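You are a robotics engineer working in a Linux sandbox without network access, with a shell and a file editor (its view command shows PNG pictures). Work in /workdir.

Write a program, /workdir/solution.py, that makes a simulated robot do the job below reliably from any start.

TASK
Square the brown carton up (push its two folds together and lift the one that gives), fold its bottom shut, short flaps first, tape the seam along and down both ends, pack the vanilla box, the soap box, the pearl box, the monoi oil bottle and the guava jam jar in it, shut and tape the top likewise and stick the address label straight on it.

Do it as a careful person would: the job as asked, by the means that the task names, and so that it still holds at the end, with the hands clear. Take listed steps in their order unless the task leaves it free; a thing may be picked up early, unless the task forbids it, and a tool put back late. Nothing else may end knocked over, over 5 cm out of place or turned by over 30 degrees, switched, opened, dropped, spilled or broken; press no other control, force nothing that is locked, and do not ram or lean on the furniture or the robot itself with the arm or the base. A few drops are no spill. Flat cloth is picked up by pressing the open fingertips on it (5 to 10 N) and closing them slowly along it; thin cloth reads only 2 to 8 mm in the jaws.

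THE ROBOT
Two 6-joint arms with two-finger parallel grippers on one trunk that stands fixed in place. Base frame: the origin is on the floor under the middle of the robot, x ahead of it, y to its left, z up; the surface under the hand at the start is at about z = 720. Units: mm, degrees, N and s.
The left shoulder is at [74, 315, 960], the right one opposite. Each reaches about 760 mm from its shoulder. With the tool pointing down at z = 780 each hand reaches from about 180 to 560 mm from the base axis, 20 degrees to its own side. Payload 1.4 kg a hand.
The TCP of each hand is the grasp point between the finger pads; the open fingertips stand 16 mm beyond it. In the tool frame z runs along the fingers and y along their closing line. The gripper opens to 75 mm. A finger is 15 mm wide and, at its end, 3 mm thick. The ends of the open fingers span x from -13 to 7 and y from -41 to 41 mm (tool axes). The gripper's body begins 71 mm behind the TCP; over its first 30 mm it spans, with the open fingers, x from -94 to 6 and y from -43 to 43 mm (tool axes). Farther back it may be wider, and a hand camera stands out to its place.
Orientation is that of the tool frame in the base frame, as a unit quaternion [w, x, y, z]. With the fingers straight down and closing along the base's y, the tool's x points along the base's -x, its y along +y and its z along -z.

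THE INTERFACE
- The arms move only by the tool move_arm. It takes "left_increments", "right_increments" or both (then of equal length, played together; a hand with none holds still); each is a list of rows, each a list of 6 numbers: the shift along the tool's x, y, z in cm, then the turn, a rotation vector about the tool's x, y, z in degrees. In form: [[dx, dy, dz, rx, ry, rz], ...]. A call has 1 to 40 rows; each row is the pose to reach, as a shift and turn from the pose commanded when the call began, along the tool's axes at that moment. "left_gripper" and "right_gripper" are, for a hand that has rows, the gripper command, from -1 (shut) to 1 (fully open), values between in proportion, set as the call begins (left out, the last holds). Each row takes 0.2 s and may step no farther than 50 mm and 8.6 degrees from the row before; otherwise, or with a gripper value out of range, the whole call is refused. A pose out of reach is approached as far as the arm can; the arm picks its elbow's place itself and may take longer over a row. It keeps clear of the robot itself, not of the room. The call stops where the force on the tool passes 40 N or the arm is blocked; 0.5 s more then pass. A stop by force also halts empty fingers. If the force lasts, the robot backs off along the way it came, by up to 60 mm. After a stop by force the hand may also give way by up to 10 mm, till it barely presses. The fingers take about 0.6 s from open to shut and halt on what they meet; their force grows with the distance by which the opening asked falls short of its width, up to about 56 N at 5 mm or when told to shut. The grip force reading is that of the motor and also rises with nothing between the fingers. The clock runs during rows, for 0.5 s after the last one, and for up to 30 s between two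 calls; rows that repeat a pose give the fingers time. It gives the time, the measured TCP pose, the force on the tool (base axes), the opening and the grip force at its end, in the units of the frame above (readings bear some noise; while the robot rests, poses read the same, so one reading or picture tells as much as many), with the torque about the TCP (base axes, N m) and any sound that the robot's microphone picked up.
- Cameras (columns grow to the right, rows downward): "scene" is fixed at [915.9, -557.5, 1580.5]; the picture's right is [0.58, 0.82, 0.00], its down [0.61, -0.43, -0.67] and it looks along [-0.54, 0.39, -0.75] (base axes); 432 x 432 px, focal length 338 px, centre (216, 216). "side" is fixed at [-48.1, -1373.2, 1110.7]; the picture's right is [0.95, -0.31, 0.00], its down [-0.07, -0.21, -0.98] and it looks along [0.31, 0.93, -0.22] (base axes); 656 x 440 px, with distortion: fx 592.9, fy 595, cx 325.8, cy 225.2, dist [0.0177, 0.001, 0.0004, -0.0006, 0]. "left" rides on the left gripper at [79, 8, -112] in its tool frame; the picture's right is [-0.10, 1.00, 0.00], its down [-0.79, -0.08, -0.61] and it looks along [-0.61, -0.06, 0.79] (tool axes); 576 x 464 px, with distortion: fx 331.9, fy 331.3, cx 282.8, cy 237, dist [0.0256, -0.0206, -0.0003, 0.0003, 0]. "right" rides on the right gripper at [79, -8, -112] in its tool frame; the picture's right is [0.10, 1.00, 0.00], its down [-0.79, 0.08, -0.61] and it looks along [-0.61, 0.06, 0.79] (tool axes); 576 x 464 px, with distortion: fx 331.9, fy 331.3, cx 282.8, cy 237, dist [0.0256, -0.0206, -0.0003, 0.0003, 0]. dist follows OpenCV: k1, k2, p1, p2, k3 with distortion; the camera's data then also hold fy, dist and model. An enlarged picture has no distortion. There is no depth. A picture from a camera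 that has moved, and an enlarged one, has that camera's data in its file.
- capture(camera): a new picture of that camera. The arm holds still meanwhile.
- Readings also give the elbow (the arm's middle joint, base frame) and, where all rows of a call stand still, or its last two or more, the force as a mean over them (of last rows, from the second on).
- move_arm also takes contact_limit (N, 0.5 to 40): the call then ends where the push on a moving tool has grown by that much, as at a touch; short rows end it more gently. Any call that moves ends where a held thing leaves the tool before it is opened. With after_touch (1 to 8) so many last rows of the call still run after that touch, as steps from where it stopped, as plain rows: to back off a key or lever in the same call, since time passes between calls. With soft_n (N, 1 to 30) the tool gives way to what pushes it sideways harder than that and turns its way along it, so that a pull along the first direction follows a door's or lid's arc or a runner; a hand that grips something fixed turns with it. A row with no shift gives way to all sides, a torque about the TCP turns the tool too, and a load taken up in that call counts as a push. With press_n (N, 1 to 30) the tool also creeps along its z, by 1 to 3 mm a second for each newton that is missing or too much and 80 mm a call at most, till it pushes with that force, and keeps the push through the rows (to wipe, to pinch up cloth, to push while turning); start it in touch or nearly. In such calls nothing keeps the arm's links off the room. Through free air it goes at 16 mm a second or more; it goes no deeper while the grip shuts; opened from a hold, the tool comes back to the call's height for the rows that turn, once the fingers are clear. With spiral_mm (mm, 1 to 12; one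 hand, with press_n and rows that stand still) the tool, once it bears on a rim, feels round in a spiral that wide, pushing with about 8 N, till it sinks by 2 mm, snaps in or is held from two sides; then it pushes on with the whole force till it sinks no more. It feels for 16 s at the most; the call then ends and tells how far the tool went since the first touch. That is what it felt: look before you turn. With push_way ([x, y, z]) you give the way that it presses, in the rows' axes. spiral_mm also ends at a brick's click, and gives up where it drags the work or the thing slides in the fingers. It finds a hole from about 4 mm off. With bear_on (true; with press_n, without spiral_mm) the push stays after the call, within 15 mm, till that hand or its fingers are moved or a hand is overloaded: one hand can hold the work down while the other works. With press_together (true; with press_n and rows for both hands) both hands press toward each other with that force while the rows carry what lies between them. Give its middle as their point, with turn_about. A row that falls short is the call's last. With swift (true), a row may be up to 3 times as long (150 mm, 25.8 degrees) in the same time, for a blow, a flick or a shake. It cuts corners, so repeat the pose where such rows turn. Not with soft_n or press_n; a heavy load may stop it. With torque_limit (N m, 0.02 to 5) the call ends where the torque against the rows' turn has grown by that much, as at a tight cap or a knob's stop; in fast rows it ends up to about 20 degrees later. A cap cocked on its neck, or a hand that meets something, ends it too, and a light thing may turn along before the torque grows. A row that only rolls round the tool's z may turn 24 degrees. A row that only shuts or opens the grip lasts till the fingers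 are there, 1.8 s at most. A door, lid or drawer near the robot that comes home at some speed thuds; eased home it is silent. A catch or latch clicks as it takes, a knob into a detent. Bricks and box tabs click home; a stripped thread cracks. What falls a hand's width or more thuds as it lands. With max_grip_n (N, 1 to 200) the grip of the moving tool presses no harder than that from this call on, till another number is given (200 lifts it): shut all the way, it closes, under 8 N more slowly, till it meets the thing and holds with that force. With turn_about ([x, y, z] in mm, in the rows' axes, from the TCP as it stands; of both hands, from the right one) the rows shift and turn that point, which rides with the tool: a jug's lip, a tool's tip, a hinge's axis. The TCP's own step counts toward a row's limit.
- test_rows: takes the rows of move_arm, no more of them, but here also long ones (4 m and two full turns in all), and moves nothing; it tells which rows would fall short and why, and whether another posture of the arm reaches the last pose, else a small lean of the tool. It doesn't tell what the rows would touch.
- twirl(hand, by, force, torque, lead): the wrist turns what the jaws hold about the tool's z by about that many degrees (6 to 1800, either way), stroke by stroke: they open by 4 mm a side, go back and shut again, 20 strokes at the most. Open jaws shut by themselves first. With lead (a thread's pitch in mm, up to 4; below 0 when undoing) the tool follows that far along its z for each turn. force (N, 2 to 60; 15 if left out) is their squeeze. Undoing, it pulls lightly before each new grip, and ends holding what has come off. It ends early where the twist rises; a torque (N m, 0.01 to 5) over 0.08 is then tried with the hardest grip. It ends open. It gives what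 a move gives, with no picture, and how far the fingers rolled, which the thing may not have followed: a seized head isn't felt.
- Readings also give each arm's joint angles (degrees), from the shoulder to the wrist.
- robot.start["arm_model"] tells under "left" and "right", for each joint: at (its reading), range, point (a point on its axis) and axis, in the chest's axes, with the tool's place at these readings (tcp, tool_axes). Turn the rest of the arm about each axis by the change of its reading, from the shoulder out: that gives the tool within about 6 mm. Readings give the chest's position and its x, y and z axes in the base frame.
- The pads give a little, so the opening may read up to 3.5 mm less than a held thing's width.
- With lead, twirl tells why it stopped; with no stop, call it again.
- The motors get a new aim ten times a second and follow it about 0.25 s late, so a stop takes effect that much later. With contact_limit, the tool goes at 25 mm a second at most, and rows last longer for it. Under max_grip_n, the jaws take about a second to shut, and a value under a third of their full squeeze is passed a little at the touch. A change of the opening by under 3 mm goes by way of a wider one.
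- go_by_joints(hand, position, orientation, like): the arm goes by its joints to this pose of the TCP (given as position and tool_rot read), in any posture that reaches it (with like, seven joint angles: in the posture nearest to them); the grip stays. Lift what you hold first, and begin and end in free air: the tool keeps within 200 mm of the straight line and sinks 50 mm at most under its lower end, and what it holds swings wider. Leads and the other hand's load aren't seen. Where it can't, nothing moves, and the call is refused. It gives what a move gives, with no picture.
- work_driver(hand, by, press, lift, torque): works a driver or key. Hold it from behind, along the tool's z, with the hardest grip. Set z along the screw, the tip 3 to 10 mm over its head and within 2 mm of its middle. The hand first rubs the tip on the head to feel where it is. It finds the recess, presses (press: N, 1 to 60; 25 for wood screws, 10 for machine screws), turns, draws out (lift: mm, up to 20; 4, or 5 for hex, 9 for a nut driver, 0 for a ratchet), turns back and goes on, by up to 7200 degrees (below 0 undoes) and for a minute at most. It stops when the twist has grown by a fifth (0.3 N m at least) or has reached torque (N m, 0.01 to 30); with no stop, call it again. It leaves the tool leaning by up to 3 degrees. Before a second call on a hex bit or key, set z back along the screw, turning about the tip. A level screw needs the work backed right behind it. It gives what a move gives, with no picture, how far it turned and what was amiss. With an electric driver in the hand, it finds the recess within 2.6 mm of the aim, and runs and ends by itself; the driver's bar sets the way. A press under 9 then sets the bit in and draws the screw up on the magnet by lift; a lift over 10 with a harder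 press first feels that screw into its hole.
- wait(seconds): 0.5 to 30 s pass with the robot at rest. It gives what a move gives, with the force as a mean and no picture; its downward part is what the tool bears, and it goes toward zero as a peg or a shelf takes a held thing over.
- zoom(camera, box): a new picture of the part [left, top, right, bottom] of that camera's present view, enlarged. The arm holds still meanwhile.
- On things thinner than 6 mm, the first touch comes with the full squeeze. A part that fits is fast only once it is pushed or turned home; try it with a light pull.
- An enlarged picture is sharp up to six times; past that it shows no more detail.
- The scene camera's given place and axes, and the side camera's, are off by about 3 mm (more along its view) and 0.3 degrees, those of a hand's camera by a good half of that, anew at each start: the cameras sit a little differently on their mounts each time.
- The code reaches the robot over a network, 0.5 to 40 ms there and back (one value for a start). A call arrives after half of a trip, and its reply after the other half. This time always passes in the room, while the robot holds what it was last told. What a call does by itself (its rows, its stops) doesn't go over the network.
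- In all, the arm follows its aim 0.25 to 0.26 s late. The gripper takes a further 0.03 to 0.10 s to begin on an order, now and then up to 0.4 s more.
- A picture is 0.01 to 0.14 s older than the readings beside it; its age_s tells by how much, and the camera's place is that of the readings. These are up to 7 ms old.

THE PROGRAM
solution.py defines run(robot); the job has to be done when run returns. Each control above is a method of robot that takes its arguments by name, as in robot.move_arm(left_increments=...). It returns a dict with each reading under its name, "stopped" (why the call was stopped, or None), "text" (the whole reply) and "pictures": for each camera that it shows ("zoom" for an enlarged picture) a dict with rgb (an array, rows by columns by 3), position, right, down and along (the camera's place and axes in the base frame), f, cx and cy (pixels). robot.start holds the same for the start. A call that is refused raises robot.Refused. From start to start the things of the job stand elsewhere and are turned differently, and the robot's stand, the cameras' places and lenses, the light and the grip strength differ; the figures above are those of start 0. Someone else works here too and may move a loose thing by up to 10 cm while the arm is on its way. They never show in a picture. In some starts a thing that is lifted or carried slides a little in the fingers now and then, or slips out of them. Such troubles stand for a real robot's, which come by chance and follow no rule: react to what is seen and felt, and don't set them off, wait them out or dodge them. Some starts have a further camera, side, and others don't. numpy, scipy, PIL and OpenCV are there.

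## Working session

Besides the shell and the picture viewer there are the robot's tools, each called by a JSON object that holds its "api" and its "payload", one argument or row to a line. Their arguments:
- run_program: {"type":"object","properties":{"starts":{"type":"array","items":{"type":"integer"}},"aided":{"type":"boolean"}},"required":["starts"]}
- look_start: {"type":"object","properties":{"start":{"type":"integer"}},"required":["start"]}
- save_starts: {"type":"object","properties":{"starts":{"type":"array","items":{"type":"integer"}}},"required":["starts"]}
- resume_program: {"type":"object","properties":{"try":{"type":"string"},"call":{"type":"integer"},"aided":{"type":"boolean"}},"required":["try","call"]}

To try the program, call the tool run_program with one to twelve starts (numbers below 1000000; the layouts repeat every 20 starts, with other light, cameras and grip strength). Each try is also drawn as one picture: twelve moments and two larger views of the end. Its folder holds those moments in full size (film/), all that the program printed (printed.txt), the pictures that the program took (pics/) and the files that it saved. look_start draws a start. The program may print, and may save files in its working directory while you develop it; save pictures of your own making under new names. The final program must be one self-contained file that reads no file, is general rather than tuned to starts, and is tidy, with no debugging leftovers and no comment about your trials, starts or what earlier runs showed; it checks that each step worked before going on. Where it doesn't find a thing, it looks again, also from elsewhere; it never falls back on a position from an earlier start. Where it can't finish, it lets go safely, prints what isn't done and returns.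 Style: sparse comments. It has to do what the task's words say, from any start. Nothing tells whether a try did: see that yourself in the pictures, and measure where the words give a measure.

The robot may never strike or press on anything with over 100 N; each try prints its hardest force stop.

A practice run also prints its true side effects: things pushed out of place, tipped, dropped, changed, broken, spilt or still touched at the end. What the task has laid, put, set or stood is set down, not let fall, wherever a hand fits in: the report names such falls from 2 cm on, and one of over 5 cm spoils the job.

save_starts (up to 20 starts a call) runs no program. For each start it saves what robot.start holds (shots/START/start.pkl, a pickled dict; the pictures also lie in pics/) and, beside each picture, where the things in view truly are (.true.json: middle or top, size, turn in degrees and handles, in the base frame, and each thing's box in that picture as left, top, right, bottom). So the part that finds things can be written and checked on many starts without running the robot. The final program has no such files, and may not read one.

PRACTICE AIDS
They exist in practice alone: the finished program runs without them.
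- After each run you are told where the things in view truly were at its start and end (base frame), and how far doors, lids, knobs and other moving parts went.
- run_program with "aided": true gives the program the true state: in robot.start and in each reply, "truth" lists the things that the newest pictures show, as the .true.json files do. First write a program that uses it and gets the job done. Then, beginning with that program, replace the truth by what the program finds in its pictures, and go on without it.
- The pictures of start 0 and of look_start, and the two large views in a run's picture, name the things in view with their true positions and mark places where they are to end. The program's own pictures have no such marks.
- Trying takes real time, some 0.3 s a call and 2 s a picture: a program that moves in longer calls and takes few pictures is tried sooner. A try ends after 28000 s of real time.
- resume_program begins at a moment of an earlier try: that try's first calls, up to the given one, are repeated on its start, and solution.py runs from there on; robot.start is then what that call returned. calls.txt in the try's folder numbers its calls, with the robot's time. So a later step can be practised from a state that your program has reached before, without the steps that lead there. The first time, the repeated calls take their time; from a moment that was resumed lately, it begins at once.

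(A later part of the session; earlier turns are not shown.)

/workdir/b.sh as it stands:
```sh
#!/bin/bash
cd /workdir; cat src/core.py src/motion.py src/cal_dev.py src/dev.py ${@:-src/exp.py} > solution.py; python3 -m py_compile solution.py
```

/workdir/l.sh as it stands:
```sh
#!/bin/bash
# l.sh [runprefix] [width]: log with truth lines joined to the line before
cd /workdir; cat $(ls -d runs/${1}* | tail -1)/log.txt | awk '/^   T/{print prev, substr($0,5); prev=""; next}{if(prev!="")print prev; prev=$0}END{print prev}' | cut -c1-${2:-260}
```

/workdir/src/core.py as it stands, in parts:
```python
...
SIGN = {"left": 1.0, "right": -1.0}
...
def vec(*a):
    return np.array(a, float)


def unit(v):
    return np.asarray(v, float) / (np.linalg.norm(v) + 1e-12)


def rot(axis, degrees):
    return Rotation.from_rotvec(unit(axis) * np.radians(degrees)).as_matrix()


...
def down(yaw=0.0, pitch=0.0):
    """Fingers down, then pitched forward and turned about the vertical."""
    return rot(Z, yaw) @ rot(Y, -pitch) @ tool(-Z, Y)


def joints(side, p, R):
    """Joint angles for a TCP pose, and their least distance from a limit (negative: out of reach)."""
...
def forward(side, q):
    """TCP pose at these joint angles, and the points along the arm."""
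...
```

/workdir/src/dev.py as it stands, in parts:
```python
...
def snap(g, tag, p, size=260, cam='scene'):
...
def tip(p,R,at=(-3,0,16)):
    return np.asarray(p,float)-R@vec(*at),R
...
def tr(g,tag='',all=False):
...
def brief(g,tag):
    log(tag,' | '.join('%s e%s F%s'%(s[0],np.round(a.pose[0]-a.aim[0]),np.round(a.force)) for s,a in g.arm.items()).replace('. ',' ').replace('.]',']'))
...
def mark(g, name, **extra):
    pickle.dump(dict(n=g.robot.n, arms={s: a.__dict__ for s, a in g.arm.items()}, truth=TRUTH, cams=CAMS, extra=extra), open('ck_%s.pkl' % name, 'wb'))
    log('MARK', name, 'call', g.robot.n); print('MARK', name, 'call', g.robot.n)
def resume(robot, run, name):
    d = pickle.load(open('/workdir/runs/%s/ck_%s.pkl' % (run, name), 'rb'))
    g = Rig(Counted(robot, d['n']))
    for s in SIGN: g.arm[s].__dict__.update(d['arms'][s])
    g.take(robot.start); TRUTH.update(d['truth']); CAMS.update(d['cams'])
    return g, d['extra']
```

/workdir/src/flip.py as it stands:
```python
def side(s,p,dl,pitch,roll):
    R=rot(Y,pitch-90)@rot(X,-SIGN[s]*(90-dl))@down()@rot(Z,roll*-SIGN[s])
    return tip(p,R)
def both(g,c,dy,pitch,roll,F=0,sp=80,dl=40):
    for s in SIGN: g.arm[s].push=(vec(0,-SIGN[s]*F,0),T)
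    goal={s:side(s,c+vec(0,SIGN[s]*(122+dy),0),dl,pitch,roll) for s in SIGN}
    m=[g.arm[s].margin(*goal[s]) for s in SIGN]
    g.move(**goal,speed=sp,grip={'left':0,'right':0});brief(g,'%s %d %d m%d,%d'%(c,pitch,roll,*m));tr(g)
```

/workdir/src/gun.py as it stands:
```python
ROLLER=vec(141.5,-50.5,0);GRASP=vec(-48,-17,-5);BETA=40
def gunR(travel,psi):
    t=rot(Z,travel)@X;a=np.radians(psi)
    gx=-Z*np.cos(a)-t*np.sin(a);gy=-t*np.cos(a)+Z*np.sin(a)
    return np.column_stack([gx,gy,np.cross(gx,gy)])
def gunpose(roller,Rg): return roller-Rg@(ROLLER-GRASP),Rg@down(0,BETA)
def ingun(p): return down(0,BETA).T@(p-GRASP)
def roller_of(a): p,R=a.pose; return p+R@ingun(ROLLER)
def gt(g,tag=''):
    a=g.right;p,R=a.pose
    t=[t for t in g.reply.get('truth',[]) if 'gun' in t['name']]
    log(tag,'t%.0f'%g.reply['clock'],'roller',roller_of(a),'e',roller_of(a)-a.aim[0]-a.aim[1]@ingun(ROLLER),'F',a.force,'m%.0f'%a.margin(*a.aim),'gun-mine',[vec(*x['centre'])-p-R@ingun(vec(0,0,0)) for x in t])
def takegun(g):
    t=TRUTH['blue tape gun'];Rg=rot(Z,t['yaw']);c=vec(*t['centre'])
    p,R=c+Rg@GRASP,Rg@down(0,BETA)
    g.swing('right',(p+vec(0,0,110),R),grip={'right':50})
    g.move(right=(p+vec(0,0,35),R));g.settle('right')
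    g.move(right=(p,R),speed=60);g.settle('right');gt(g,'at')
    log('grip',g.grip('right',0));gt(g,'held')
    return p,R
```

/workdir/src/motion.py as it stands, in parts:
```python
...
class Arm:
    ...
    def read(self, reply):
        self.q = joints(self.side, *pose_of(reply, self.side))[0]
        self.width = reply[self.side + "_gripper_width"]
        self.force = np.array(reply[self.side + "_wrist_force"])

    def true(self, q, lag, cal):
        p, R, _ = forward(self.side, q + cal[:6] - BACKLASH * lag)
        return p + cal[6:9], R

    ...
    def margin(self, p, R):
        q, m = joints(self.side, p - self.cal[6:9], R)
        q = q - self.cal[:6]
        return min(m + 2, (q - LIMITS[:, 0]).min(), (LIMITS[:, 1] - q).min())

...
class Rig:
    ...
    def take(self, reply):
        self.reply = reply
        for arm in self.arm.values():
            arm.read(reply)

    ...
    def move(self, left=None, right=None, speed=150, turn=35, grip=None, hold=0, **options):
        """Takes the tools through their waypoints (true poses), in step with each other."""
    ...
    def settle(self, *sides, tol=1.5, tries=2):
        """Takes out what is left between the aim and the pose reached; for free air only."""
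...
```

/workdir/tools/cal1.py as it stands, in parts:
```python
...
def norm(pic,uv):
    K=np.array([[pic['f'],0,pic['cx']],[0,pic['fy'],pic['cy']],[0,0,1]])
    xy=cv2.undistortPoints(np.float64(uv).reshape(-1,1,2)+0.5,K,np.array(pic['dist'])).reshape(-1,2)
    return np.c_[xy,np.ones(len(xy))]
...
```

```bash
cd /workdir && ./l.sh 023 && tools/m.py last 's0*.jpg' 2 600
```

```text
 th0 l e[-2 -0 -2] F[2 0 0] | r e[ 2  1 -3] F[2 0 1]   t90 w=90  C319,2,861 y-90 t90
 th0 l e[-2  0 -2] F[2 1 1] | r e[-2 -0  1] F[-0 -0  0]   t92 w=90  C319,2,861 y-90 t90
 th10 l e[2 2 1] F[-1  1 -1] | r e[ 0 -3  3] F[-3 -1 -0]   t93 w=89 lbf=2 rbf=3 C320,1,861 y-91 t90
 th20 l e[ 1  8 -1] F[-2  4 -0] | r e[ 3 -9  1] F[-1 -3 -1]   t94 w=89 lbf=6 rbf=7 C320,1,861 y-91 t90
 th45 l e[ 5 22  1] F[-2  7  0] | r e[  5 -23   3] F[-2 -8  0]   t95 w=89 lbf=17 rbf=16 C320,1,861 y-91 t90
 th70 l e[ 5 28  6] F[-2  8  2] | r e[  4 -28   6] F[-3 -8  2]   t96 w=89 lbf=45 rbf=47 C320,1,861 y-91 t90
 th92 l e[ 5 28 10] F[-0  5  5] | r e[  4 -27  11] F[ 1 -6  6]   t98 w=89 lbf=72 rbf=73 C320,1,861 y-91 t90
back th20 l e[-1  0 -2] F[ 2 -1  0] | r e[-1  0 -1] F[1 0 0]   t100 w=89 lbf=35 rbf=36 C316,1,861 y-90 t90
 th135 l e[  4 -11  13] F[ 1 -2  4] | r e[ 6 10 15] F[1 2 4]   t102 w=88 lbf=118 rbf=117 C320,2,861 y-90 t90
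 th145 l e[  4 -14  11] F[ 0 -2  3] | r e[ 5 12 13] F[0 3 2]   t103 w=88 lbf=126 rbf=126 C320,2,861 y-90 t90
   truth a rbf=125.5 lbf=126.4 lw=88.0 rw=88.0 bw=92.0 bbf=0.0 fbf=0.0 ltf=-0.0 [([320.0, 2.0, 861.0], -90.0, 90)]
back th50 l e[-2  1 -2] F[ 2 -1  1] | r e[ 1 -0  0] F[2 1 0]   t105 w=88 lbf=66 rbf=65 C318,2,861 y-90 t90
 th135 l e[  1 -10   7] F[ 1 -2  2] | r e[4 9 9] F[2 2 2]   t108 w=88 lbf=123 rbf=122 C318,2,861 y-90 t90
back th60 l e[-2 -1 -1] F[ 1 -2 -0] | r e[-0  0  1] F[2 2 1]   t120 w=88 lbf=73 rbf=73 C318,2,861 y-90 t90
   t131 w=88  C318,2,861 y-90 t90
   truth a lbf=73.2 rbf=72.6 lw=87.8 rw=87.8 fbf=0.0 bbf=0.0 bw=92.2 ltf=-0.0 [([318.0, 2.0, 861.0], -90.0, 90)]
MARK short call 59
/workdir/runs/023_start0 2 (600, 1200, 3)
```

View /workdir/view/a.png

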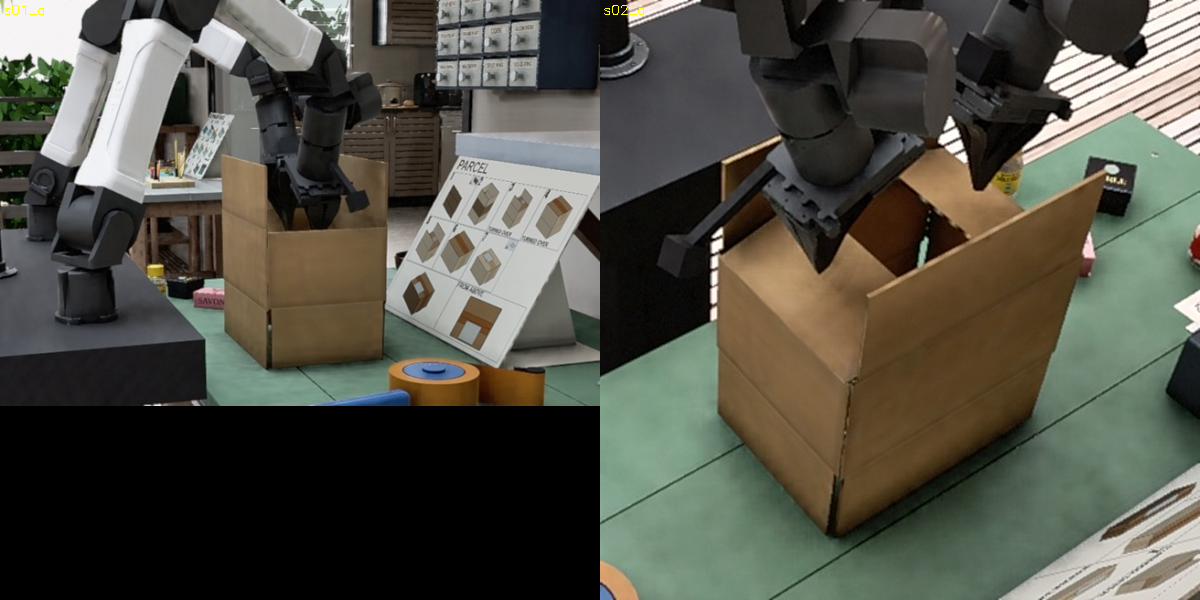

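```bash
cd /workdir && cat > src/flaps.py <<'E'
C=vec(406,0.5,861)
def arc(n,half,up,th,r,gap):
    t=np.radians(th);nn=n*np.cos(t)+Z*np.sin(t)
    return C+n*half+up*Z+r*(Z*np.cos(t)-n*np.sin(t))+(2+gap)*nn,nn
def sflap(s,th,r=66,gap=0):
    lam=np.interp(th,[0,60,120,160],[40,25,20,8])
    p,nn=arc(SIGN[s]*Y,121.7,52,th,r,gap)
    return tip(p,rot(X,-SIGN[s]*lam)@down(-90*SIGN[s]),(np.interp(th+lam,[80,100],[-13,7]),0,16)),nn
def sgo(g,ths,tag='',F=0,**k):
    for s in SIGN: g.arm[s].push=(-F*sflap(s,ths[-1])[1],T)
    g.move(**{s:[sflap(s,th,**k)[0] for th in ths] for s in SIGN},speed=80,hold=1);brief(g,'%s th%d'%(tag,ths[-1]));tr(g)
E
cat > src/exp.py <<'E'
def run(robot):
    g,_=resume(robot,'022_start0','up')
    for s in SIGN: g.arm[s].push=None
    sgo(g,[0],gap=25);g.settle('left','right')
    sgo(g,[0],gap=0)
    for th in (10,30,50,70,90,110,130,145,155): sgo(g,[th-5,th],F=5)
    sgo(g,[130,110,90,80,70,60],'back')
    sgo(g,[60,80,100,120,135,155],F=5);g.take(g.robot.wait(seconds=10));tr(g)
    sgo(g,[130,110,90,80,70,60],'back')
    sgo(g,[60,80,100,120,135,155],F=5);g.take(g.robot.wait(seconds=20));tr(g)
    sgo(g,[130,110,90,80,70,60],'back')
    g.take(g.robot.wait(seconds=10));tr(g)
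    mark(g,'short')
E
./b.sh src/sq.py src/gun.py src/flip.py src/flaps.py src/exp.py
```

```text
(no output)
```

{"api": "resume_program", "payload": {
  "try": "022_start0",
  "call": 40,
  "aided": true
}}

```text
start 0: the program ran to its end; ended at 154 s after 21 calls; force stops 0; side effects: gift carton left bottom is still touched; gift carton right bottom is still touched; gift carton left is still touched; picture: runs/024_start0/film.png
truly, at the start (base frame, mm): brown carton middle [405.0, 35.0, 722.0], turned -90.0 degrees; vanilla box middle [488.0, -574.0, 733.0], turned 179.0 degrees; brown carton inside top [355.0, 35.0, 808.0], turned -90.0 degrees; soap box middle [349.0, 301.0, 734.0], turned -39.0 degrees; pearl box middle [313.0, 402.0, 737.0], turned 36.0 degrees; monoi oil bottle middle [242.0, 315.0, 759.0], turned 64.0 degrees; guava jam jar middle [444.0, 419.0, 753.0], turned -56.0 degrees; address label middle [565.0, 295.0, 795.0], turned -90.0 degrees; brown carton back bottom flap middle [306.0, -135.0, 732.0], turned to 0.0 degrees (shut 90.0, open 0.0); brown carton front bottom flap middle [306.0, 35.0, 722.0], turned to 0.0 degrees (shut 90.0, open 0.0); brown carton right bottom flap middle [310.0, -170.0, 725.0], turned to -0.0 degrees (shut 90.0, open 0.0); brown carton left bottom flap middle [310.0, 70.0, 729.0], turned to 0.0 degrees (shut 90.0, open 0.0); brown carton back wall middle [405.0, -135.0, 732.0], turned to 178.0 degrees (shut 90.0, open 0.0); brown carton right wall middle [405.0, -170.0, 725.0], turned to 2.0 degrees (shut 90.0, open 0.0); brown carton left wall middle [405.0, 70.0, 729.0], turned to 2.0 degrees (shut 90.0, open 0.0); brown carton back top flap middle [504.0, -135.0, 732.0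], turned to 0.0 degrees (shut 90.0, open 0.0)
truly, at the end (base frame, mm): brown carton middle [331.0, -68.0, 861.0], turned -94.0 degrees; vanilla box middle [488.0, -574.0, 733.0], turned 179.0 degrees; brown carton inside top [417.0, -73.0, 911.0], turned -94.0 degrees; soap box middle [349.0, 301.0, 734.0], turned -39.0 degrees; pearl box middle [313.0, 402.0, 737.0], turned 36.0 degrees; monoi oil bottle middle [242.0, 315.0, 759.0], turned 64.0 degrees; guava jam jar middle [444.0, 419.0, 753.0], turned -56.0 degrees; address label middle [565.0, 295.0, 795.0], turned -90.0 degrees; brown carton right top flap middle [410.0, -194.0, 767.0], turned to 0.0 degrees (shut 90.0, open 0.0); brown carton left wall middle [425.0, 49.0, 861.0], turned to 90.6 degrees (shut 90.0, open 0.0); brown carton right wall middle [410.0, -194.0, 861.0], turned to 90.6 degrees (shut 90.0, open 0.0); brown carton front top flap middle [331.0, -68.0, 763.0], turned to 0.1 degrees (shut 90.0, open 0.0); brown carton left bottom flap middle [423.0, 11.0, 893.0], turned to 117.9 degrees (shut 90.0, open 0.0); brown carton back top flap middle [503.0, -77.0, 763.0], turned to 2.2 degrees (shut 90.0, open 0.0); brown carton right bottom flap middle [412.0, -151.0, 909.0], turned to 95.5 degrees (shut 90.0, open 0.0); brown carton left top flap middle [425.0, 49.0, 767.0], turned to -0.0 degrees (shut 90.0, open 0.0)
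truly, parts that move: brown carton back bottom flap turns from 90 (shut) to 0 (open) degrees: 0 at the start, 0 to 0.6 on the way, 0.5 at the end; brown carton front bottom flap turns from 90 (shut) to 0 (open) degrees: 0 at the start, 0 to 0 on the way, 0 at the end; brown carton right bottom flap turns from 90 (shut) to 0 (open) degrees: -0 at the start, -0 to 162.2 on the way, 95.5 at the end; brown carton left bottom flap turns from 90 (shut) to 0 (open) degrees: 0 at the start, 0 to 165.7 on the way, 117.9 at the end; brown carton back wall turns from 90 (shut) to 0 (open) degrees: 178 at the start, 89.6 to 178 on the way, 89.6 at the end; brown carton right wall turns from 90 (shut) to 0 (open) degrees: 2 at the start, 2 to 90.6 on the way, 90.6 at the end; brown carton left wall turns from 90 (shut) to 0 (open) degrees: 2 at the start, 2 to 90.6 on the way, 90.6 at the end; brown carton back top flap turns from 90 (shut) to 0 (open) degrees: 0 at the start, 0 to 2.2 on the way, 2.2 at the end
MARK short call 61
```

```bash
cd /workdir && ./l.sh 024
```

```text
 th0 l e[-2 -0 -2] F[2 0 1] | r e[ 2  1 -3] F[1 0 0]   t90 w=90  C319,2,861 y-90 t90
 th0 l e[1 0 3] F[-2  2 -0] | r e[-1 -1  1] F[-1 -0  0]   t92 w=90  C319,2,861 y-90 t90
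 th10 l e[-1 -9  4] F[-1  3 -1] | r e[3 7 3] F[-3 -4 -1]   t93 w=89 lbf=11 rbf=11 C321,-1,862 y-89 t90
 th30 l e[ 0 -4  6] F[-2  5  2] | r e[3 1 6] F[-1 -5  0]   t94 w=89 lbf=25 rbf=24 C322,0,861 y-89 t90
 th50 l e[ 1 -6  5] F[2 2 5] | r e[3 4 5] F[-2 -4  3]   t96 w=89 lbf=46 rbf=47 C322,0,861 y-89 t90
 th70 l e[-0  4 -1] F[-1  3  3] | r e[ 3 -7 -1] F[-2 -4  2]   t97 w=89 lbf=68 rbf=68 C322,0,861 y-89 t90
 th90 l e[-1 11  0] F[-1  2  4] | r e[  2 -13  -0] F[ 2 -3  4]   t98 w=89 lbf=88 rbf=90 C320,0,861 y-89 t90
 th110 l e[-2 13 -1] F[ 1 -0  5] | r e[  2 -14   1] F[ 1 -0  5]   t99 w=89 lbf=115 rbf=113 C320,0,861 y-89 t90
 th130 l e[-5 11 -3] F[-0 -2  3] | r e[-2 -9  1] F[1 2 3]   t100 w=89 lbf=138 rbf=134 C320,0,861 y-89 t90
 th145 l e[-7 14 -3] F[-1 -2  1] | r e[ -1 -11  -0] F[-1  3  2]   t101 w=89 lbf=156 rbf=151 C320,0,861 y-89 t90
 th155 l e[-5 13 -3] F[-0 -2  1] | r e[ -2 -11  -1] F[-1  2  1]   t102 w=89 lbf=166 rbf=162 C320,0,861 y-89 t90
  ! 103.2 ['left hand out of reach, approached as far as the arm can: row 2 (row 2: the arm would meet the other arm; short by 14.0 mm and 3.0 degrees)']
back th60 l e[0 0 0] F[1 0 0] | r e[  2   7 -78] F[ 1 -1 -2]   t103 w=89 lbf=148 rbf=139 C320,0,861 y-89 t90
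  ! 107.2 ['the right forearm leant on something, up to 13 N', 'stopped in row 14 (right hand): the arm was blocked (forearm on something outside); the commanded pose is now the measured one']
 th155 l e[0 0 0] F[ 0 -0  1] | r e[0 0 0] F[-0 -0  1]   t107 w=88 btf=1 lbf=101 rbf=123 C343,-28,861 y-90 t90
   t118 w=88  C342,-28,861 y-90 t90
  ! 119.0 ['left hand out of reach, approached as far as the arm can: row 3 (row 3: the arm would meet the other arm; short by 10.0 mm and 2.0 degrees)']
back th60 l e[0 0 0] F[ 0  1 13] | r e[ 17  16 -88] F[ 0  3 -1]   t119 w=90 lbf=98 rbf=103 C333,-31,861 y-95 t90
 th155 l e[-22  22  -7] F[-1  2 14] | r e[  1 -47 -80] F[-1 -2  1]   t122 w=90 btf=2 lbf=118 rbf=95 C330,-64,861 y-94 t90
   t142 w=90 rbf=96 C330,-64,861 y-94 t90
  ! 143.3 ['left hand out of reach, approached as far as the arm can: row 2 (row 2: the arm would meet the other arm; short by 5.0 mm and 1.0 degrees)', 'right hand out of reach, approached as far as the arm can: row 2 (row 2: the arm would meet the other arm;
back th60 l e[0 0 0] F[-2  6  4] | r e[0 0 0] F[ 2 -3 -1]   t143 w=91  C331,-67,861 y-94 t90
   t154 w=91  C331,-68,861 y-94 t90
MARK short call 61
```

```bash
cd /workdir
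cat > src/flaps.py <<'E'
C=vec(406,0.5,861)
def arc(n,half,up,th,r,gap):
    t=np.radians(th);nn=n*np.cos(t)+Z*np.sin(t)
    return C+n*half+up*Z+r*(Z*np.cos(t)-n*np.sin(t))+(2+gap)*nn,nn
def sflap(s,th,r=66,gap=0,lam=None):
    lam=lam or np.interp(th,[0,110,150],[40,35,12])
    p,nn=arc(SIGN[s]*Y,121.7,52,th,r,gap)
    return tip(p,rot(X,-SIGN[s]*lam)@down(-90*SIGN[s]),(np.interp(th+lam,[80,100],[-13,7]),0,16)),nn
def sgo(g,ths,tag='',F=0,sides=SIGN,**k):
    for s in sides: g.arm[s].push=(-F*sflap(s,ths[-1])[1],T)
    g.move(**{s:[sflap(s,th,**k)[0] for th in ths] for s in sides},speed=80,hold=1);brief(g,'%s th%d'%(tag,ths[-1]));tr(g)
def lflap(s,th,r=66,gap=0,lam=None):
    lam=lam or np.interp(th,[0,90],[25,25])
    p,nn=arc(SIGN[s]*X,87,55.5,th,r,gap+2)
    return tip(p,rot(Y,SIGN[s]*lam)@down(-90*SIGN[s])),nn
def lgo(g,ths,tag='',F=0,sides=SIGN,**k):
    for s in sides: g.arm[s].push=(-F*lflap(s,ths[-1])[1],T)
    goal={s:[lflap(s,th,**k)[0] for th in ths] for s in sides}
    g.move(**goal,speed=80,hold=1);brief(g,'%s th%d m%s'%(tag,ths[-1],[int(g.arm[s].margin(*goal[s][-1])) for s in sides]));tr(g)
E
cat > src/exp.py <<'E'
def run(robot):
    g,_=resume(robot,'022_start0','up')
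    for s in SIGN: g.arm[s].push=None
    sgo(g,[0],gap=25);g.settle('left','right')
    sgo(g,[0],gap=0)
    for th in (10,30,50,70,90): sgo(g,[th-5,th],F=5)
    for s in SIGN:
        sgo(g,[100,115,130,145],F=4,sides=[s]);g.take(g.robot.wait(seconds=5));tr(g)
        sgo(g,[130,110,90],'back',F=2,sides=[s])
    sgo(g,[80,70,50,20],'back',gap=10)
    g.move(**{s:tip(C+vec(0,SIGN[s]*110,190),down(-90*SIGN[s])) for s in SIGN})
    up={s:(lflap(s,0,gap=20)[0][0]+60*Z,lflap(s,0)[0][1]) for s in SIGN}
    g.move(**{s:[(up[s][0]+SIGN[s]*90*Y,up[s][1]),up[s]] for s in SIGN})
    lgo(g,[0],gap=20);g.settle('left','right');lgo(g,[0])
    for th in (10,30,50,70,90): lgo(g,[th-5,th],F=6)
    snap(g,'a',C+80*Z,300,'side')
    g.take(g.robot.wait(seconds=20));tr(g)
    mark(g,'long')
    lgo(g,[80,70,60,50,40,30],'back')
    g.take(g.robot.wait(seconds=5));tr(g)
    snap(g,'a',C,250)
E
./b.sh src/sq.py src/gun.py src/flip.py src/flaps.py src/exp.py
```

```text
(no output)
```

{"api": "resume_program", "payload": {
  "try": "022_start0",
  "call": 40,
  "aided": true
}}

```text
start 0: the program ran to its end; ended at 156 s after 30 calls; force stops 0; side effects: none; picture: runs/025_start0/film.png
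truly, at the start (base frame, mm): brown carton middle [405.0, 35.0, 722.0], turned -90.0 degrees; vanilla box middle [488.0, -574.0, 733.0], turned 179.0 degrees; brown carton inside top [355.0, 35.0, 808.0], turned -90.0 degrees; soap box middle [349.0, 301.0, 734.0], turned -39.0 degrees; pearl box middle [313.0, 402.0, 737.0], turned 36.0 degrees; monoi oil bottle middle [242.0, 315.0, 759.0], turned 64.0 degrees; guava jam jar middle [444.0, 419.0, 753.0], turned -56.0 degrees; address label middle [565.0, 295.0, 795.0], turned -90.0 degrees; brown carton back bottom flap middle [306.0, -135.0, 732.0], turned to 0.0 degrees (shut 90.0, open 0.0); brown carton front bottom flap middle [306.0, 35.0, 722.0], turned to 0.0 degrees (shut 90.0, open 0.0); brown carton right bottom flap middle [310.0, -170.0, 725.0], turned to -0.0 degrees (shut 90.0, open 0.0); brown carton left bottom flap middle [310.0, 70.0, 729.0], turned to 0.0 degrees (shut 90.0, open 0.0); brown carton back wall middle [405.0, -135.0, 732.0], turned to 178.0 degrees (shut 90.0, open 0.0); brown carton right wall middle [405.0, -170.0, 725.0], turned to 2.0 degrees (shut 90.0, open 0.0); brown carton left wall middle [405.0, 70.0, 729.0], turned to 2.0 degrees (shut 90.0, open 0.0); brown carton back top flap middle [504.0, -135.0, 732.0], turned to 0.0 degrees (shut 90.0, open 0.0)
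truly, at the end (base frame, mm): brown carton middle [303.0, -22.0, 861.0], turned -89.0 degrees; vanilla box middle [488.0, -574.0, 733.0], turned 179.0 degrees; brown carton inside top [390.0, -20.0, 911.0], turned -89.0 degrees; soap box middle [349.0, 301.0, 734.0], turned -39.0 degrees; pearl box middle [313.0, 402.0, 737.0], turned 36.0 degrees; monoi oil bottle middle [242.0, 315.0, 759.0], turned 64.0 degrees; guava jam jar middle [444.0, 419.0, 753.0], turned -56.0 degrees; address label middle [565.0, 295.0, 795.0], turned -90.0 degrees; brown carton back bottom flap middle [476.0, -24.0, 960.0], turned to 1.4 degrees (shut 90.0, open 0.0); brown carton front bottom flap middle [303.0, -22.0, 960.0], turned to 0.0 degrees (shut 90.0, open 0.0); brown carton back wall middle [477.0, -24.0, 861.0], turned to 92.1 degrees (shut 90.0, open 0.0); brown carton left bottom flap middle [386.0, 56.0, 916.0], turned to 86.7 degrees (shut 90.0, open 0.0); brown carton right bottom flap middle [393.0, -102.0, 919.0], turned to 82.8 degrees (shut 90.0, open 0.0); brown carton left wall middle [387.0, 99.0, 861.0], turned to 87.9 degrees (shut 90.0, open 0.0); brown carton back top flap middle [477.0, -24.0, 763.0], turned to -0.7 degrees (shut 90.0, open 0.0); brown carton right wall middle [393.0, -145.0, 861.0], turned to 87.9 degrees (shut 90.0, open 0.0)
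truly, parts that move: brown carton back bottom flap turns from 90 (shut) to 0 (open) degrees: 0 at the start, -0.1 to 2.6 on the way, 1.4 at the end; brown carton front bottom flap turns from 90 (shut) to 0 (open) degrees: 0 at the start, 0 to 0 on the way, 0 at the end; brown carton right bottom flap turns from 90 (shut) to 0 (open) degrees: -0 at the start, -0 to 139.7 on the way, 82.8 at the end; brown carton left bottom flap turns from 90 (shut) to 0 (open) degrees: 0 at the start, 0 to 146.2 on the way, 86.7 at the end; brown carton back wall turns from 90 (shut) to 0 (open) degrees: 178 at the start, 90.5 to 178 on the way, 92.1 at the end; brown carton right wall turns from 90 (shut) to 0 (open) degrees: 2 at the start, 2 to 89.5 on the way, 87.9 at the end; brown carton left wall turns from 90 (shut) to 0 (open) degrees: 2 at the start, 2 to 89.5 on the way, 87.9 at the end; brown carton back top flap turns from 90 (shut) to 0 (open) degrees: 0 at the start, -0.7 to 0.2 on the way, -0.7 at the end
MARK long call 67
```

```bash
cd /workdir && ./l.sh 025; tools/m.py last 's0*.jpg' 2 600
```

```text
 th0 l e[-2 -0 -2] F[3 0 1] | r e[ 2  1 -2] F[2 0 1]   t90 w=90  C319,2,861 y-90 t90
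 th0 l e[3 1 0] F[-0  1 -1] | r e[-2 -1  2] F[ 0 -0  1]   t92 w=90  C319,2,861 y-90 t90
 th10 l e[-0 -7  4] F[-1  4 -1] | r e[-3  6  3] F[-2 -3 -1]   t92 w=90 lbf=10 rbf=10 C318,2,862 y-90 t90
 th30 l e[ 0 -2  5] F[-2  4  3] | r e[-2  2  6] F[-0 -5  2]   t94 w=89 lbf=26 rbf=24 C319,3,861 y-90 t90
 th50 l e[-1  2  1] F[-0  3  3] | r e[-2 -2  1] F[-3 -5  2]   t95 w=89 lbf=46 rbf=46 C319,3,861 y-90 t90
 th70 l e[-1 10 -4] F[1 3 4] | r e[ -2 -10  -4] F[ 0 -3  5]   t96 w=89 lbf=68 rbf=68 C318,3,861 y-90 t90
 th90 l e[-2 11 -5] F[0 2 4] | r e[ -2 -11  -5] F[-1 -2  6]   t97 w=89 lbf=94 rbf=94 C318,3,861 y-90 t90
 th145 l e[-0  6  1] F[ 1 -1  1] | r e[ -2 -10  -5] F[ 1 -1  5]   t99 w=89 lbf=146 C318,3,861 y-90 t90
   t104 w=90 rbf=95 C318,3,861 y-90 t90
back th90 l e[-2  4 -8] F[1 1 0] | r e[ -2 -10  -5] F[ 1 -0  4]   t106 w=90 lbf=96 C318,3,861 y-90 t90
 th145 l e[-2  3 -8] F[-0 -0  0] | r e[-0 -9 -0] F[-3  1  0]   t108 w=89 lbf=97 rbf=140 C318,-12,861 y-90 t90
   t114 w=89 lbf=96 C318,-12,861 y-90 t90
back th90 l e[-2  3 -7] F[ 1 -0 -0] | r e[-3 -4 -8] F[-0 -1 -1]   t116 w=89 rbf=96 C318,-12,861 y-91 t90
back th20 l e[ 0  0 -2] F[1 0 0] | r e[ 1 -0 -1] F[1 2 0]   t118 w=89 lbf=87 rbf=83 C318,-12,861 y-91 t90
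  ! 119.8 ['stopped in row 8 (left hand): the arm was blocked (arm near the other arm); the commanded pose is now the measured one']
  ! 122.4 ['left hand out of reach, approached as far as the arm can: row 10 (row 10: the arm would meet the other arm; short by 10.0 mm and 1.0 degrees)', 'right hand out of reach, approached as far as the arm can: row 10 (row 10: the arm would meet the other
  ! 123.6 ['right hand out of reach, approached as far as the arm can: row 3 (row 3: the arm would meet the other arm; short by 11.0 mm and 0.0 degrees)']
 th0 m[-82, 20] l e[  2  25 -45] F[-1  1 -1] | r e[0 0 0] F[-0  0  1]   t124 w=88 bbf=1 C313,-14,861 y-89 t90
  ! 124.3 ['left hand out of reach, approached as far as the arm can: row 1 (row 1: the arm would meet the other arm; short by 15.0 mm and 1.0 degrees)']
  ! 125.1 ['left hand out of reach, approached as far as the arm can: row 1 (row 1: the arm would meet the other arm; short by 12.0 mm and 3.0 degrees)', 'right hand out of reach, approached as far as the arm can: row 1 (row 1: the arm would meet the other arm
 th0 m[-75, 21] l e[0 0 0] F[ 1 -0  2] | r e[0 0 0] F[0 1 0]   t125 w=88 bbf=-0 C313,-16,862 y-89 t90
  ! 126.0 ['left hand out of reach, approached as far as the arm can: row 1 (row 1: the arm would meet the other arm; short by 12.0 mm and 2.0 degrees)', 'right hand out of reach, approached as far as the arm can: row 1 (row 1: the arm would meet the other arm
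 th10 m[-70, 21] l e[0 0 0] F[ 0  1 -0] | r e[0 0 0] F[-1 -0  0]   t126 w=88 bbf=2 btf=-1 C305,-21,861 y-89 t90
  ! 126.7 ['left hand out of reach, approached as far as the arm can: row 1 (row 1: the arm would meet the other arm; short by 31.0 mm and 6.0 degrees)', 'right hand out of reach, approached as far as the arm can: row 1 (row 1: the arm would meet the other arm
 th30 m[-60, 23] l e[0 0 0] F[-0  2  1] | r e[0 0 0] F[-2 -0 -0]   t127 w=88 bbf=3 C303,-22,861 y-89 t90
  ! 127.4 ['left hand out of reach, approached as far as the arm can: row 1 (row 1: the arm would meet the other arm; short by 25.0 mm and 5.0 degrees)', 'right hand out of reach, approached as far as the arm can: row 1 (row 1: the arm would meet the other arm
 th50 m[-51, 26] l e[0 0 0] F[-0 -0 -0] | r e[0 0 0] F[ 0 -0  0]   t127 w=88 bbf=1 C303,-22,861 y-89 t90
  ! 128.1 ['left hand out of reach, approached as far as the arm can: row 1 (row 1: the arm would meet the other arm; short by 24.0 mm and 5.0 degrees)', 'right hand out of reach, approached as far as the arm can: row 1 (row 1: the arm would meet the other arm
 th70 m[-42, 30] l e[0 0 0] F[-0  0  1] | r e[0 0 0] F[ 0 -1  0]   t128 w=88  C303,-22,861 y-89 t90
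  ! 128.8 ['left hand out of reach, approached as far as the arm can: row 1 (row 1: the arm would meet the other arm; short by 20.0 mm and 4.0 degrees)', 'right hand out of reach, approached as far as the arm can: row 1 (row 1: the arm would meet the other arm
 th90 m[-37, 34] l e[0 0 0] F[-0  0  0] | r e[0 0 0] F[ 0 -0 -1]   t129 w=88  C303,-22,861 y-89 t90
   truth a bbf=1.4 fbf=0.0 bw=92.1 lbf=86.7 rbf=82.8 lw=87.9 btf=-0.7 rw=87.9 [([303.0, -22.0, 861.0], -89.0, 90)]   t149 w=88  C303,-22,861 y-89 t90
MARK long call 67
  ! 150.1 ['left hand out of reach, approached as far as the arm can: row 1 (row 1: the arm would meet the other arm; short by 5.0 mm and 1.0 degrees)', 'right hand out of reach, approached as far as the arm can: row 1 (row 1: the arm would meet the other arm;
back th30 m[-60, 23] l e[0 0 0] F[ 0 -1  0] | r e[0 0 0] F[-1 -0 -0]   t150 w=88  C303,-22,861 y-89 t90
   t156 w=88  C303,-22,861 y-89 t90
   truth a bbf=1.4 fbf=0.0 bw=92.1 lbf=86.7 rbf=82.8 lw=87.9 btf=-0.7 rw=87.9 [([303.0, -22.0, 861.0], -89.0, 90)]
/workdir/runs/025_start0 2 (600, 1200, 3)
```

View /workdir/view/a.png

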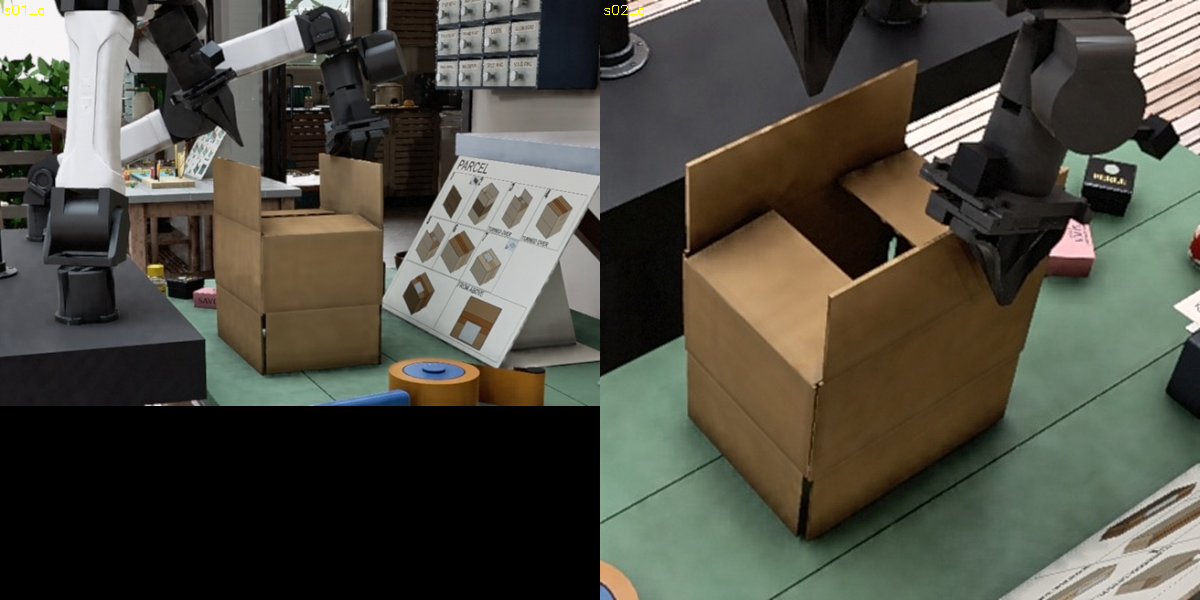

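```bash
cd /workdir && cat tools/k1.py | head -60; cat tools/common.py | head -40; python3 - <<'E'
import pickle,json,glob
import numpy as np
for n in range(20):
    T={}
    for f in glob.glob(f'shots/{n}/pics/*.true.json'):
        for t in json.load(open(f))['things']: T[t['name']]=t
    c=T['brown carton'];o=np.array(c['centre'][:2]);a=np.radians(c['yaw']+90);R=np.array([[np.cos(a),np.sin(a)],[-np.sin(a),np.cos(a)]])
    f=lambda k:'%4d,%4d'%tuple(R@(np.array(T[k]['centre'][:2])-o)) if k in T else '    -    '
    print(n,'%3d,%3d y%3d'%(*o,c['yaw']+90),'|',' '.join(k[:3]+f(k) for k in ['vanilla box','soap box','pearl box','monoi oil bottle','guava jam jar','address label']), 'side' if glob.glob(f'shots/{n}/pics/*side.png') else '')
E
```

```text
exec(open('/workdir/tools/common.py').read())
exec(open('/workdir/src/gun.py').read())
def path(c,phi,top,p0,p1,p2,d=45):
    t=rot(Z,phi)@X;c=vec(*c,top)
    return [(c-t*134-Z*d,p0),(c-t*134+Z*8,p0),(c-t*60+Z*12,p0*.7+p1*.3),(c+t*40+Z*12,p0*.3+p1*.7),(c+t*132+Z*10,p1),(c+t*134-Z*d,p1),(c+t*140-Z*d,p2)]
def score(side,Rt,c,phi,top,p0=12,p1=52,p2=35):
    m=99
    for r,psi in path(c,phi,top,p0,p1,p2):
        Rg=gunR(phi,psi);p,R=r-Rg@(ROLLER-GRASP),Rg@Rt
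        q,mm=joints(side,p,R);m=min(m,mm,160-q[2])
        pts=[r+Rg@(vec(-153,-17,0)-ROLLER),p,p+R@vec(85,0,-122),p+R@vec(-44,0,-166),p+R@vec(-44,0,-100)]
        for a in pts:
            m=min(m,max(a[0]-190,a[2]-930)/2,max(a[0]-120,abs(a[1])-150)/2)
        if m<-15: break
    return m
for name,side,f in [('normal R','right',lambda b:down(0,b)),('reverse R','right',lambda b:down(180,-b)),('reverse L','left',lambda b:down(180,-b))]:
  for top in (838,916):
    res=[]
    for phi in range(0,360,15):
        best=max((score(side,f(b),(cx,cy),phi,top),b,cx,cy) for b in (0,20,40) for cx in (350,400,450) for cy in (-200,-100,0,100))
        if best[0]>-8: res.append('%d:%.0f(b%d %d,%d)'%(phi,*best))
    print(name,top,*res)
exec(open('/workdir/src/core.py').read())
import pickle,json,glob,sys,os
np.set_printoptions(precision=1,suppress=True,linewidth=200)
def start(s): return pickle.load(open(f'/workdir/shots/{s}/start.pkl','rb'))
def truth(s):
    T={}
    for c in ['scene','left','right','side']:
        f=f'/workdir/shots/{s}/pics/000_{c}.true.json'
        if os.path.exists(f):
            for t in json.load(open(f))['things']: T.setdefault(t['name'],t)
    return T
def loadpic(f):
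    d=json.load(open(f[:-4]+'.json')); d={k:(np.array(v) if isinstance(v,list) else v) for k,v in d.items()}
    d['rgb']=cv2.imread(f)[:,:,::-1].copy(); return d
def proj(c,P):
    P=np.atleast_2d(P)-c['position']
    x=P@c['right']/(P@c['along']);y=P@c['down']/(P@c['along'])
    if 'dist' in c:
        k1,k2,p1,p2,k3=c['dist'];r=x*x+y*y;g=1+k1*r+k2*r*r+k3*r**3
        x,y=x*g+2*p1*x*y+p2*(r+2*x*x),y*g+p1*(r+2*y*y)+2*p2*x*y
    return np.stack([c['cx']+c['f']*x,c['cy']+c.get('fy',c['f'])*y],-1)
0 405, 35 y  0 | van  83,-609 soa -56, 266 pea -92, 367 mon-163, 280 gua  39, 384 add 160, 260 side
1 355,-15 y  0 | van  93,-566 soa  30, 203 pea -21, 311 mon -79, 227 gua  54, 393 add 160, 260 side
2 361,122 y 14 | van  78,-615 soa  80, 430 pea -27, 253 mon -22, 327 gua 120, 174 add 239, 250 side
3 491,  6 y  3 | van 175,-574 soa 121, 298 pea  35, 423 mon  79, 188 gua -43, 399 add 226, 319 side
4 505,-15 y  0 | van  93,-611 soa -82, 387 pea  65, 352 mon-134, 223 gua -11, 271 add 160, 260 side
5 425, 64 y  1 | van-127,-634 soa -12, 384 pea -31, 228 mon-112, 253 gua-145, 336 add 112, 298 side
6 456, 64 y  2 | van -18,-566 soa   2, 432 pea 122, 267 mon   0, 204 gua -92, 243 add 221, 264 sideTraceback (most recent call last):
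  File "<stdin>", line 7, in <module>
KeyError: 'brown carton'
```

```bash
cd /workdir && cat > src/body.py <<'E'


def beads(a, b, r, r2=None):
    """Balls (x, y, z, radius) along a rod."""
    r2 = r if r2 is None else r2
    n = int(np.linalg.norm(np.subtract(b, a)) / (0.5 * (r + r2))) + 2
    return np.linspace(np.r_[a, r], np.r_[b, r2], n)


PALM = np.vstack([beads((x, -29, -85), (x, 29, -85), 15) for x in (-80, -55, -30, -8)]
                 + [beads((-44, 0, -115), (-44, 0, -170), 31), beads((10, 0, -92), (70, 0, -115), 9), [[85, 0, -122, 21]]])


def hand_balls(width):
    w = width / 2
    finger = np.vstack([beads((3, 2, 12), (-3, 14, -58), 4, 13), beads((-10, 2, 12), (-50, 8, -35), 4, 9),
                        beads((-50, 8, -35), (-85, 14, -58), 9, 13), beads((-15, 6, -15), (-40, 14, -58), 7, 13)]) + [0, w, 0, 0]
    return np.vstack([PALM, finger, finger * [1, -1, 1, 1]])


def placed(balls, p, R):
    return np.column_stack([balls[:, :3] @ R.T + p, balls[:, 3]])


def arm_balls(side, p, R, width=0):
    _, _, (shoulder, elbow, wrist, swivel) = forward(side, joints(side, p, R)[0])
    bend = unit(np.cross(Z, shoulder - vec(60, 300 * SIGN[side], 0)))
    fore = rot(bend, 13.8) @ unit(wrist - elbow)
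    out = np.cross(unit(swivel - wrist), bend)
    return np.vstack([beads(shoulder, elbow, 48), beads(elbow + 60 * np.cross(fore, bend), wrist, 42), beads(wrist, swivel + 62 * out, 36),
                      placed(hand_balls(width), p, R)])


def gap(a, b):
    return (np.linalg.norm(a[:, None, :3] - b[None, :, :3], axis=2) - a[:, None, 3] - b[None, :, 3]).min()


def box_gap(balls, centre, R, half):
    d = np.abs((balls[:, :3] - centre) @ R) - half
    return (np.linalg.norm(np.maximum(d, 0), axis=1) + np.minimum(d.max(1), 0) - balls[:, 3]).min()
E
cat >> tools/common.py <<'E'
exec(open('/workdir/src/body.py').read())
def tip(p,R,at=(-3,0,16)):
    return np.asarray(p,float)-R@vec(*at),R
def mg(s,p,R):
    q,m=joints(s,p,R);return min(m,163-q[2])
E
cat > tools/k3.py <<'E'
exec(open('/workdir/tools/common.py').read())
def side(s,c,yaw,dl,pitch,roll):
    R=rot(Z,yaw)@rot(Y,pitch-90)@rot(X,-SIGN[s]*(90-dl))@down()@rot(Z,roll*-SIGN[s])
    return tip(c+rot(Z,yaw)@Y*SIGN[s]*122,R)
for c in (vec(350,0,880),vec(420,-60,880),vec(500,0,880)):
  for yaw in (0,15,30,45):
    print(c,yaw,[ (s[0],max((int(mg(s,*side(s,c,yaw,dl,p,r))),dl,p,r) for dl in (40,50) for p in range(30,131,15) for r in (-60,-30,0,30,60))) for s in SIGN], [int(mg(s,*side(s,c,yaw,40,90,52))) for s in SIGN])
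E
python3 tools/k3.py
```

```text
[350.   0. 880.] 0 [('l', (48, 50, 90, 0)), ('r', (48, 50, 90, 0))] [38, 38]
[350.   0. 880.] 15 [('l', (42, 50, 105, -30)), ('r', (48, 50, 75, -60))] [17, 29]
[350.   0. 880.] 30 [('l', (31, 50, 120, -60)), ('r', (41, 50, 60, -30))] [-1, 2]
[350.   0. 880.] 45 [('l', (18, 50, 30, -60)), ('r', (31, 50, 45, 30))] [-19, -28]
[420. -60. 880.] 0 [('l', (55, 50, 75, -30)), ('r', (49, 50, 75, -60))] [39, 34]
[420. -60. 880.] 15 [('l', (51, 50, 90, -30)), ('r', (42, 50, 60, -30))] [24, 5]
[420. -60. 880.] 30 [('l', (44, 50, 105, -60)), ('r', (32, 50, 45, 0))] [1, -26]
[420. -60. 880.] 45 [('l', (32, 50, 120, -60)), ('r', (20, 50, 30, 60))] [-19, -48]
[500.   0. 880.] 0 [('l', (54, 50, 60, -30)), ('r', (54, 50, 60, -30))] [30, 30]
[500.   0. 880.] 15 [('l', (56, 50, 75, -30)), ('r', (45, 50, 60, -60))] [39, -14]
[500.   0. 880.] 30 [('l', (52, 50, 90, -60)), ('r', (32, 50, 45, -60))] [15, -55]
[500.   0. 880.] 45 [('l', (46, 50, 120, -60)), ('r', (12, 50, 30, -30))] [-5, -90]
```

```bash
cd /workdir && cat > tools/k4.py <<'E'
exec(open('/workdir/tools/common.py').read())
exec(open('/workdir/src/gun.py').read())
import itertools
def best(side,Rt,c,phi,top,pts):
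    t=rot(Z,phi)@X;out=[]
    for a,dz in pts:
        r=vec(*c,top)+t*a+Z*dz;ms=[]
        for psi in range(-30,91,15):
            Rg=gunR(phi,psi);p,R=r-Rg@(ROLLER-GRASP),Rg@Rt
            ms.append(mg(side,p,R))
        out.append(ms)
    return np.array(out)
pts=[(-135,-45),(-120,12),(0,12),(120,12),(175,12),(135,-45)]
for c in [(370,-60),(470,-60)]:
 for phi in (45,180,202,225):
  for b in (40,):
    print(c,phi,b,'psi -30..90');print(best('right',down(0,b),c,phi,918,pts).astype(int))
E
python3 tools/k4.py
```

```text
(370, -60) 45 40 psi -30..90
[[  -5   -5   -9  -18  -29  -45  -65  -68  -72]
 [ -15  -15  -21  -31  -46  -66  -70  -74  -78]
 [  12   -3  -23  -50  -55  -63  -81  -93 -100]
 [  21   -9  -34  -64  -94 -119 -138 -152 -159]
 [  19  -20  -52  -87 -119 -145 -165 -179 -187]
 [  32    4  -28  -58  -91 -118 -141 -157 -168]]
(370, -60) 180 40 psi -30..90
[[-67 -36  -1  10  11  12  12  -1 -33]
 [-70 -42 -10  10  10  12  15   0  -9]
 [-33  -6   5   4   3   4   5 -12 -27]
 [ -3   0  -3  -8 -12 -15 -16  -8 -37]
 [  1  -4 -11 -18 -26 -35 -48 -50 -10]
 [  4   0  -5 -10 -15 -20 -22 -19 -79]]
(370, -60) 202 40 psi -30..90
[[-103  -73  -38   -1   35   33   28   11  -19]
 [-104  -77  -45  -14   25   33   30   12   -2]
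 [ -49  -39  -20    6   26   30   16   -5  -29]
 [ -39  -22   -8    2   10   10  -11  -25   -8]
 [ -28  -18  -10   -4   -6  -27  -43  -25   -1]
 [ -21   -7    4   13   18   13  -10   -8   -4]]
(370, -60) 225 40 psi -30..90
[[-126  -98  -67  -33   -8   21   17    8   -3]
 [-126 -102  -73  -41  -26    8   16    7   -1]
 [ -73  -52  -47  -36  -15   -6   -4  -11  -21]
 [ -60  -59  -38  -29  -25  -26  -26  -22  -16]
 [ -58  -43  -35  -31  -31  -32  -30  -24  -16]
 [ -55  -33  -22  -16  -14  -15  -14   -9   -4]]
(470, -60) 45 40 psi -30..90
[[  22   23    7  -10  -33  -54  -60  -66  -73]
 [  27   11   -5  -26  -52  -59  -65  -71  -78]
 [  35   12  -25  -38  -66  -91 -111 -124 -132]
 [  33  -10  -50  -88 -121 -148 -169 -184 -192]
 [  11  -32  -74 -113 -146 -175 -196 -211 -219]
 [  33   -1  -44  -83 -119 -148 -172 -190 -200]]
(470, -60) 180 40 psi -30..90
[[-115  -83  -46   -6   14   15   18   20   -9]
 [-117  -87  -52  -14   13   15   18   20    3]
 [ -60  -33   -7    9    9   11   14   -2  -13]
 [ -33   -1    4    2    1    2    4  -12  -27]
 [ -11    4    0   -2   -4   -5   -2  -11  -27]
 [  -7    6    3    1    0    0   -8  -25 -159]]
(470, -60) 202 40 psi -30..90
[[-150 -120  -84  -45   -2   31   28   25    0]
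 [-151 -123  -89  -51  -10   31   27   25   10]
 [ -95  -69  -38  -22   18   29   24   11   -4]
 [ -50  -44  -23   -2   12   25   17    7   -5]
 [ -53  -36  -17   -4    4    6   -2  -13    0]
 [ -45  -30   -5   10   23   25   12    3    6]]
(470, -60) 225 40 psi -30..90
[[-170 -143 -112  -78  -43  -12   16    7   -1]
 [-170 -145 -116  -84  -50  -20    6    7  -53]
 [-117  -95  -69  -42  -40  -18  -11  -17  -36]
 [ -67  -55  -54  -54  -32  -26  -26  -27  -27]
 [ -60  -59  -59  -41  -34  -31  -30  -28  -26]
 [ -54  -51  -50  -28  -19  -15  -15  -16  -18]]
```

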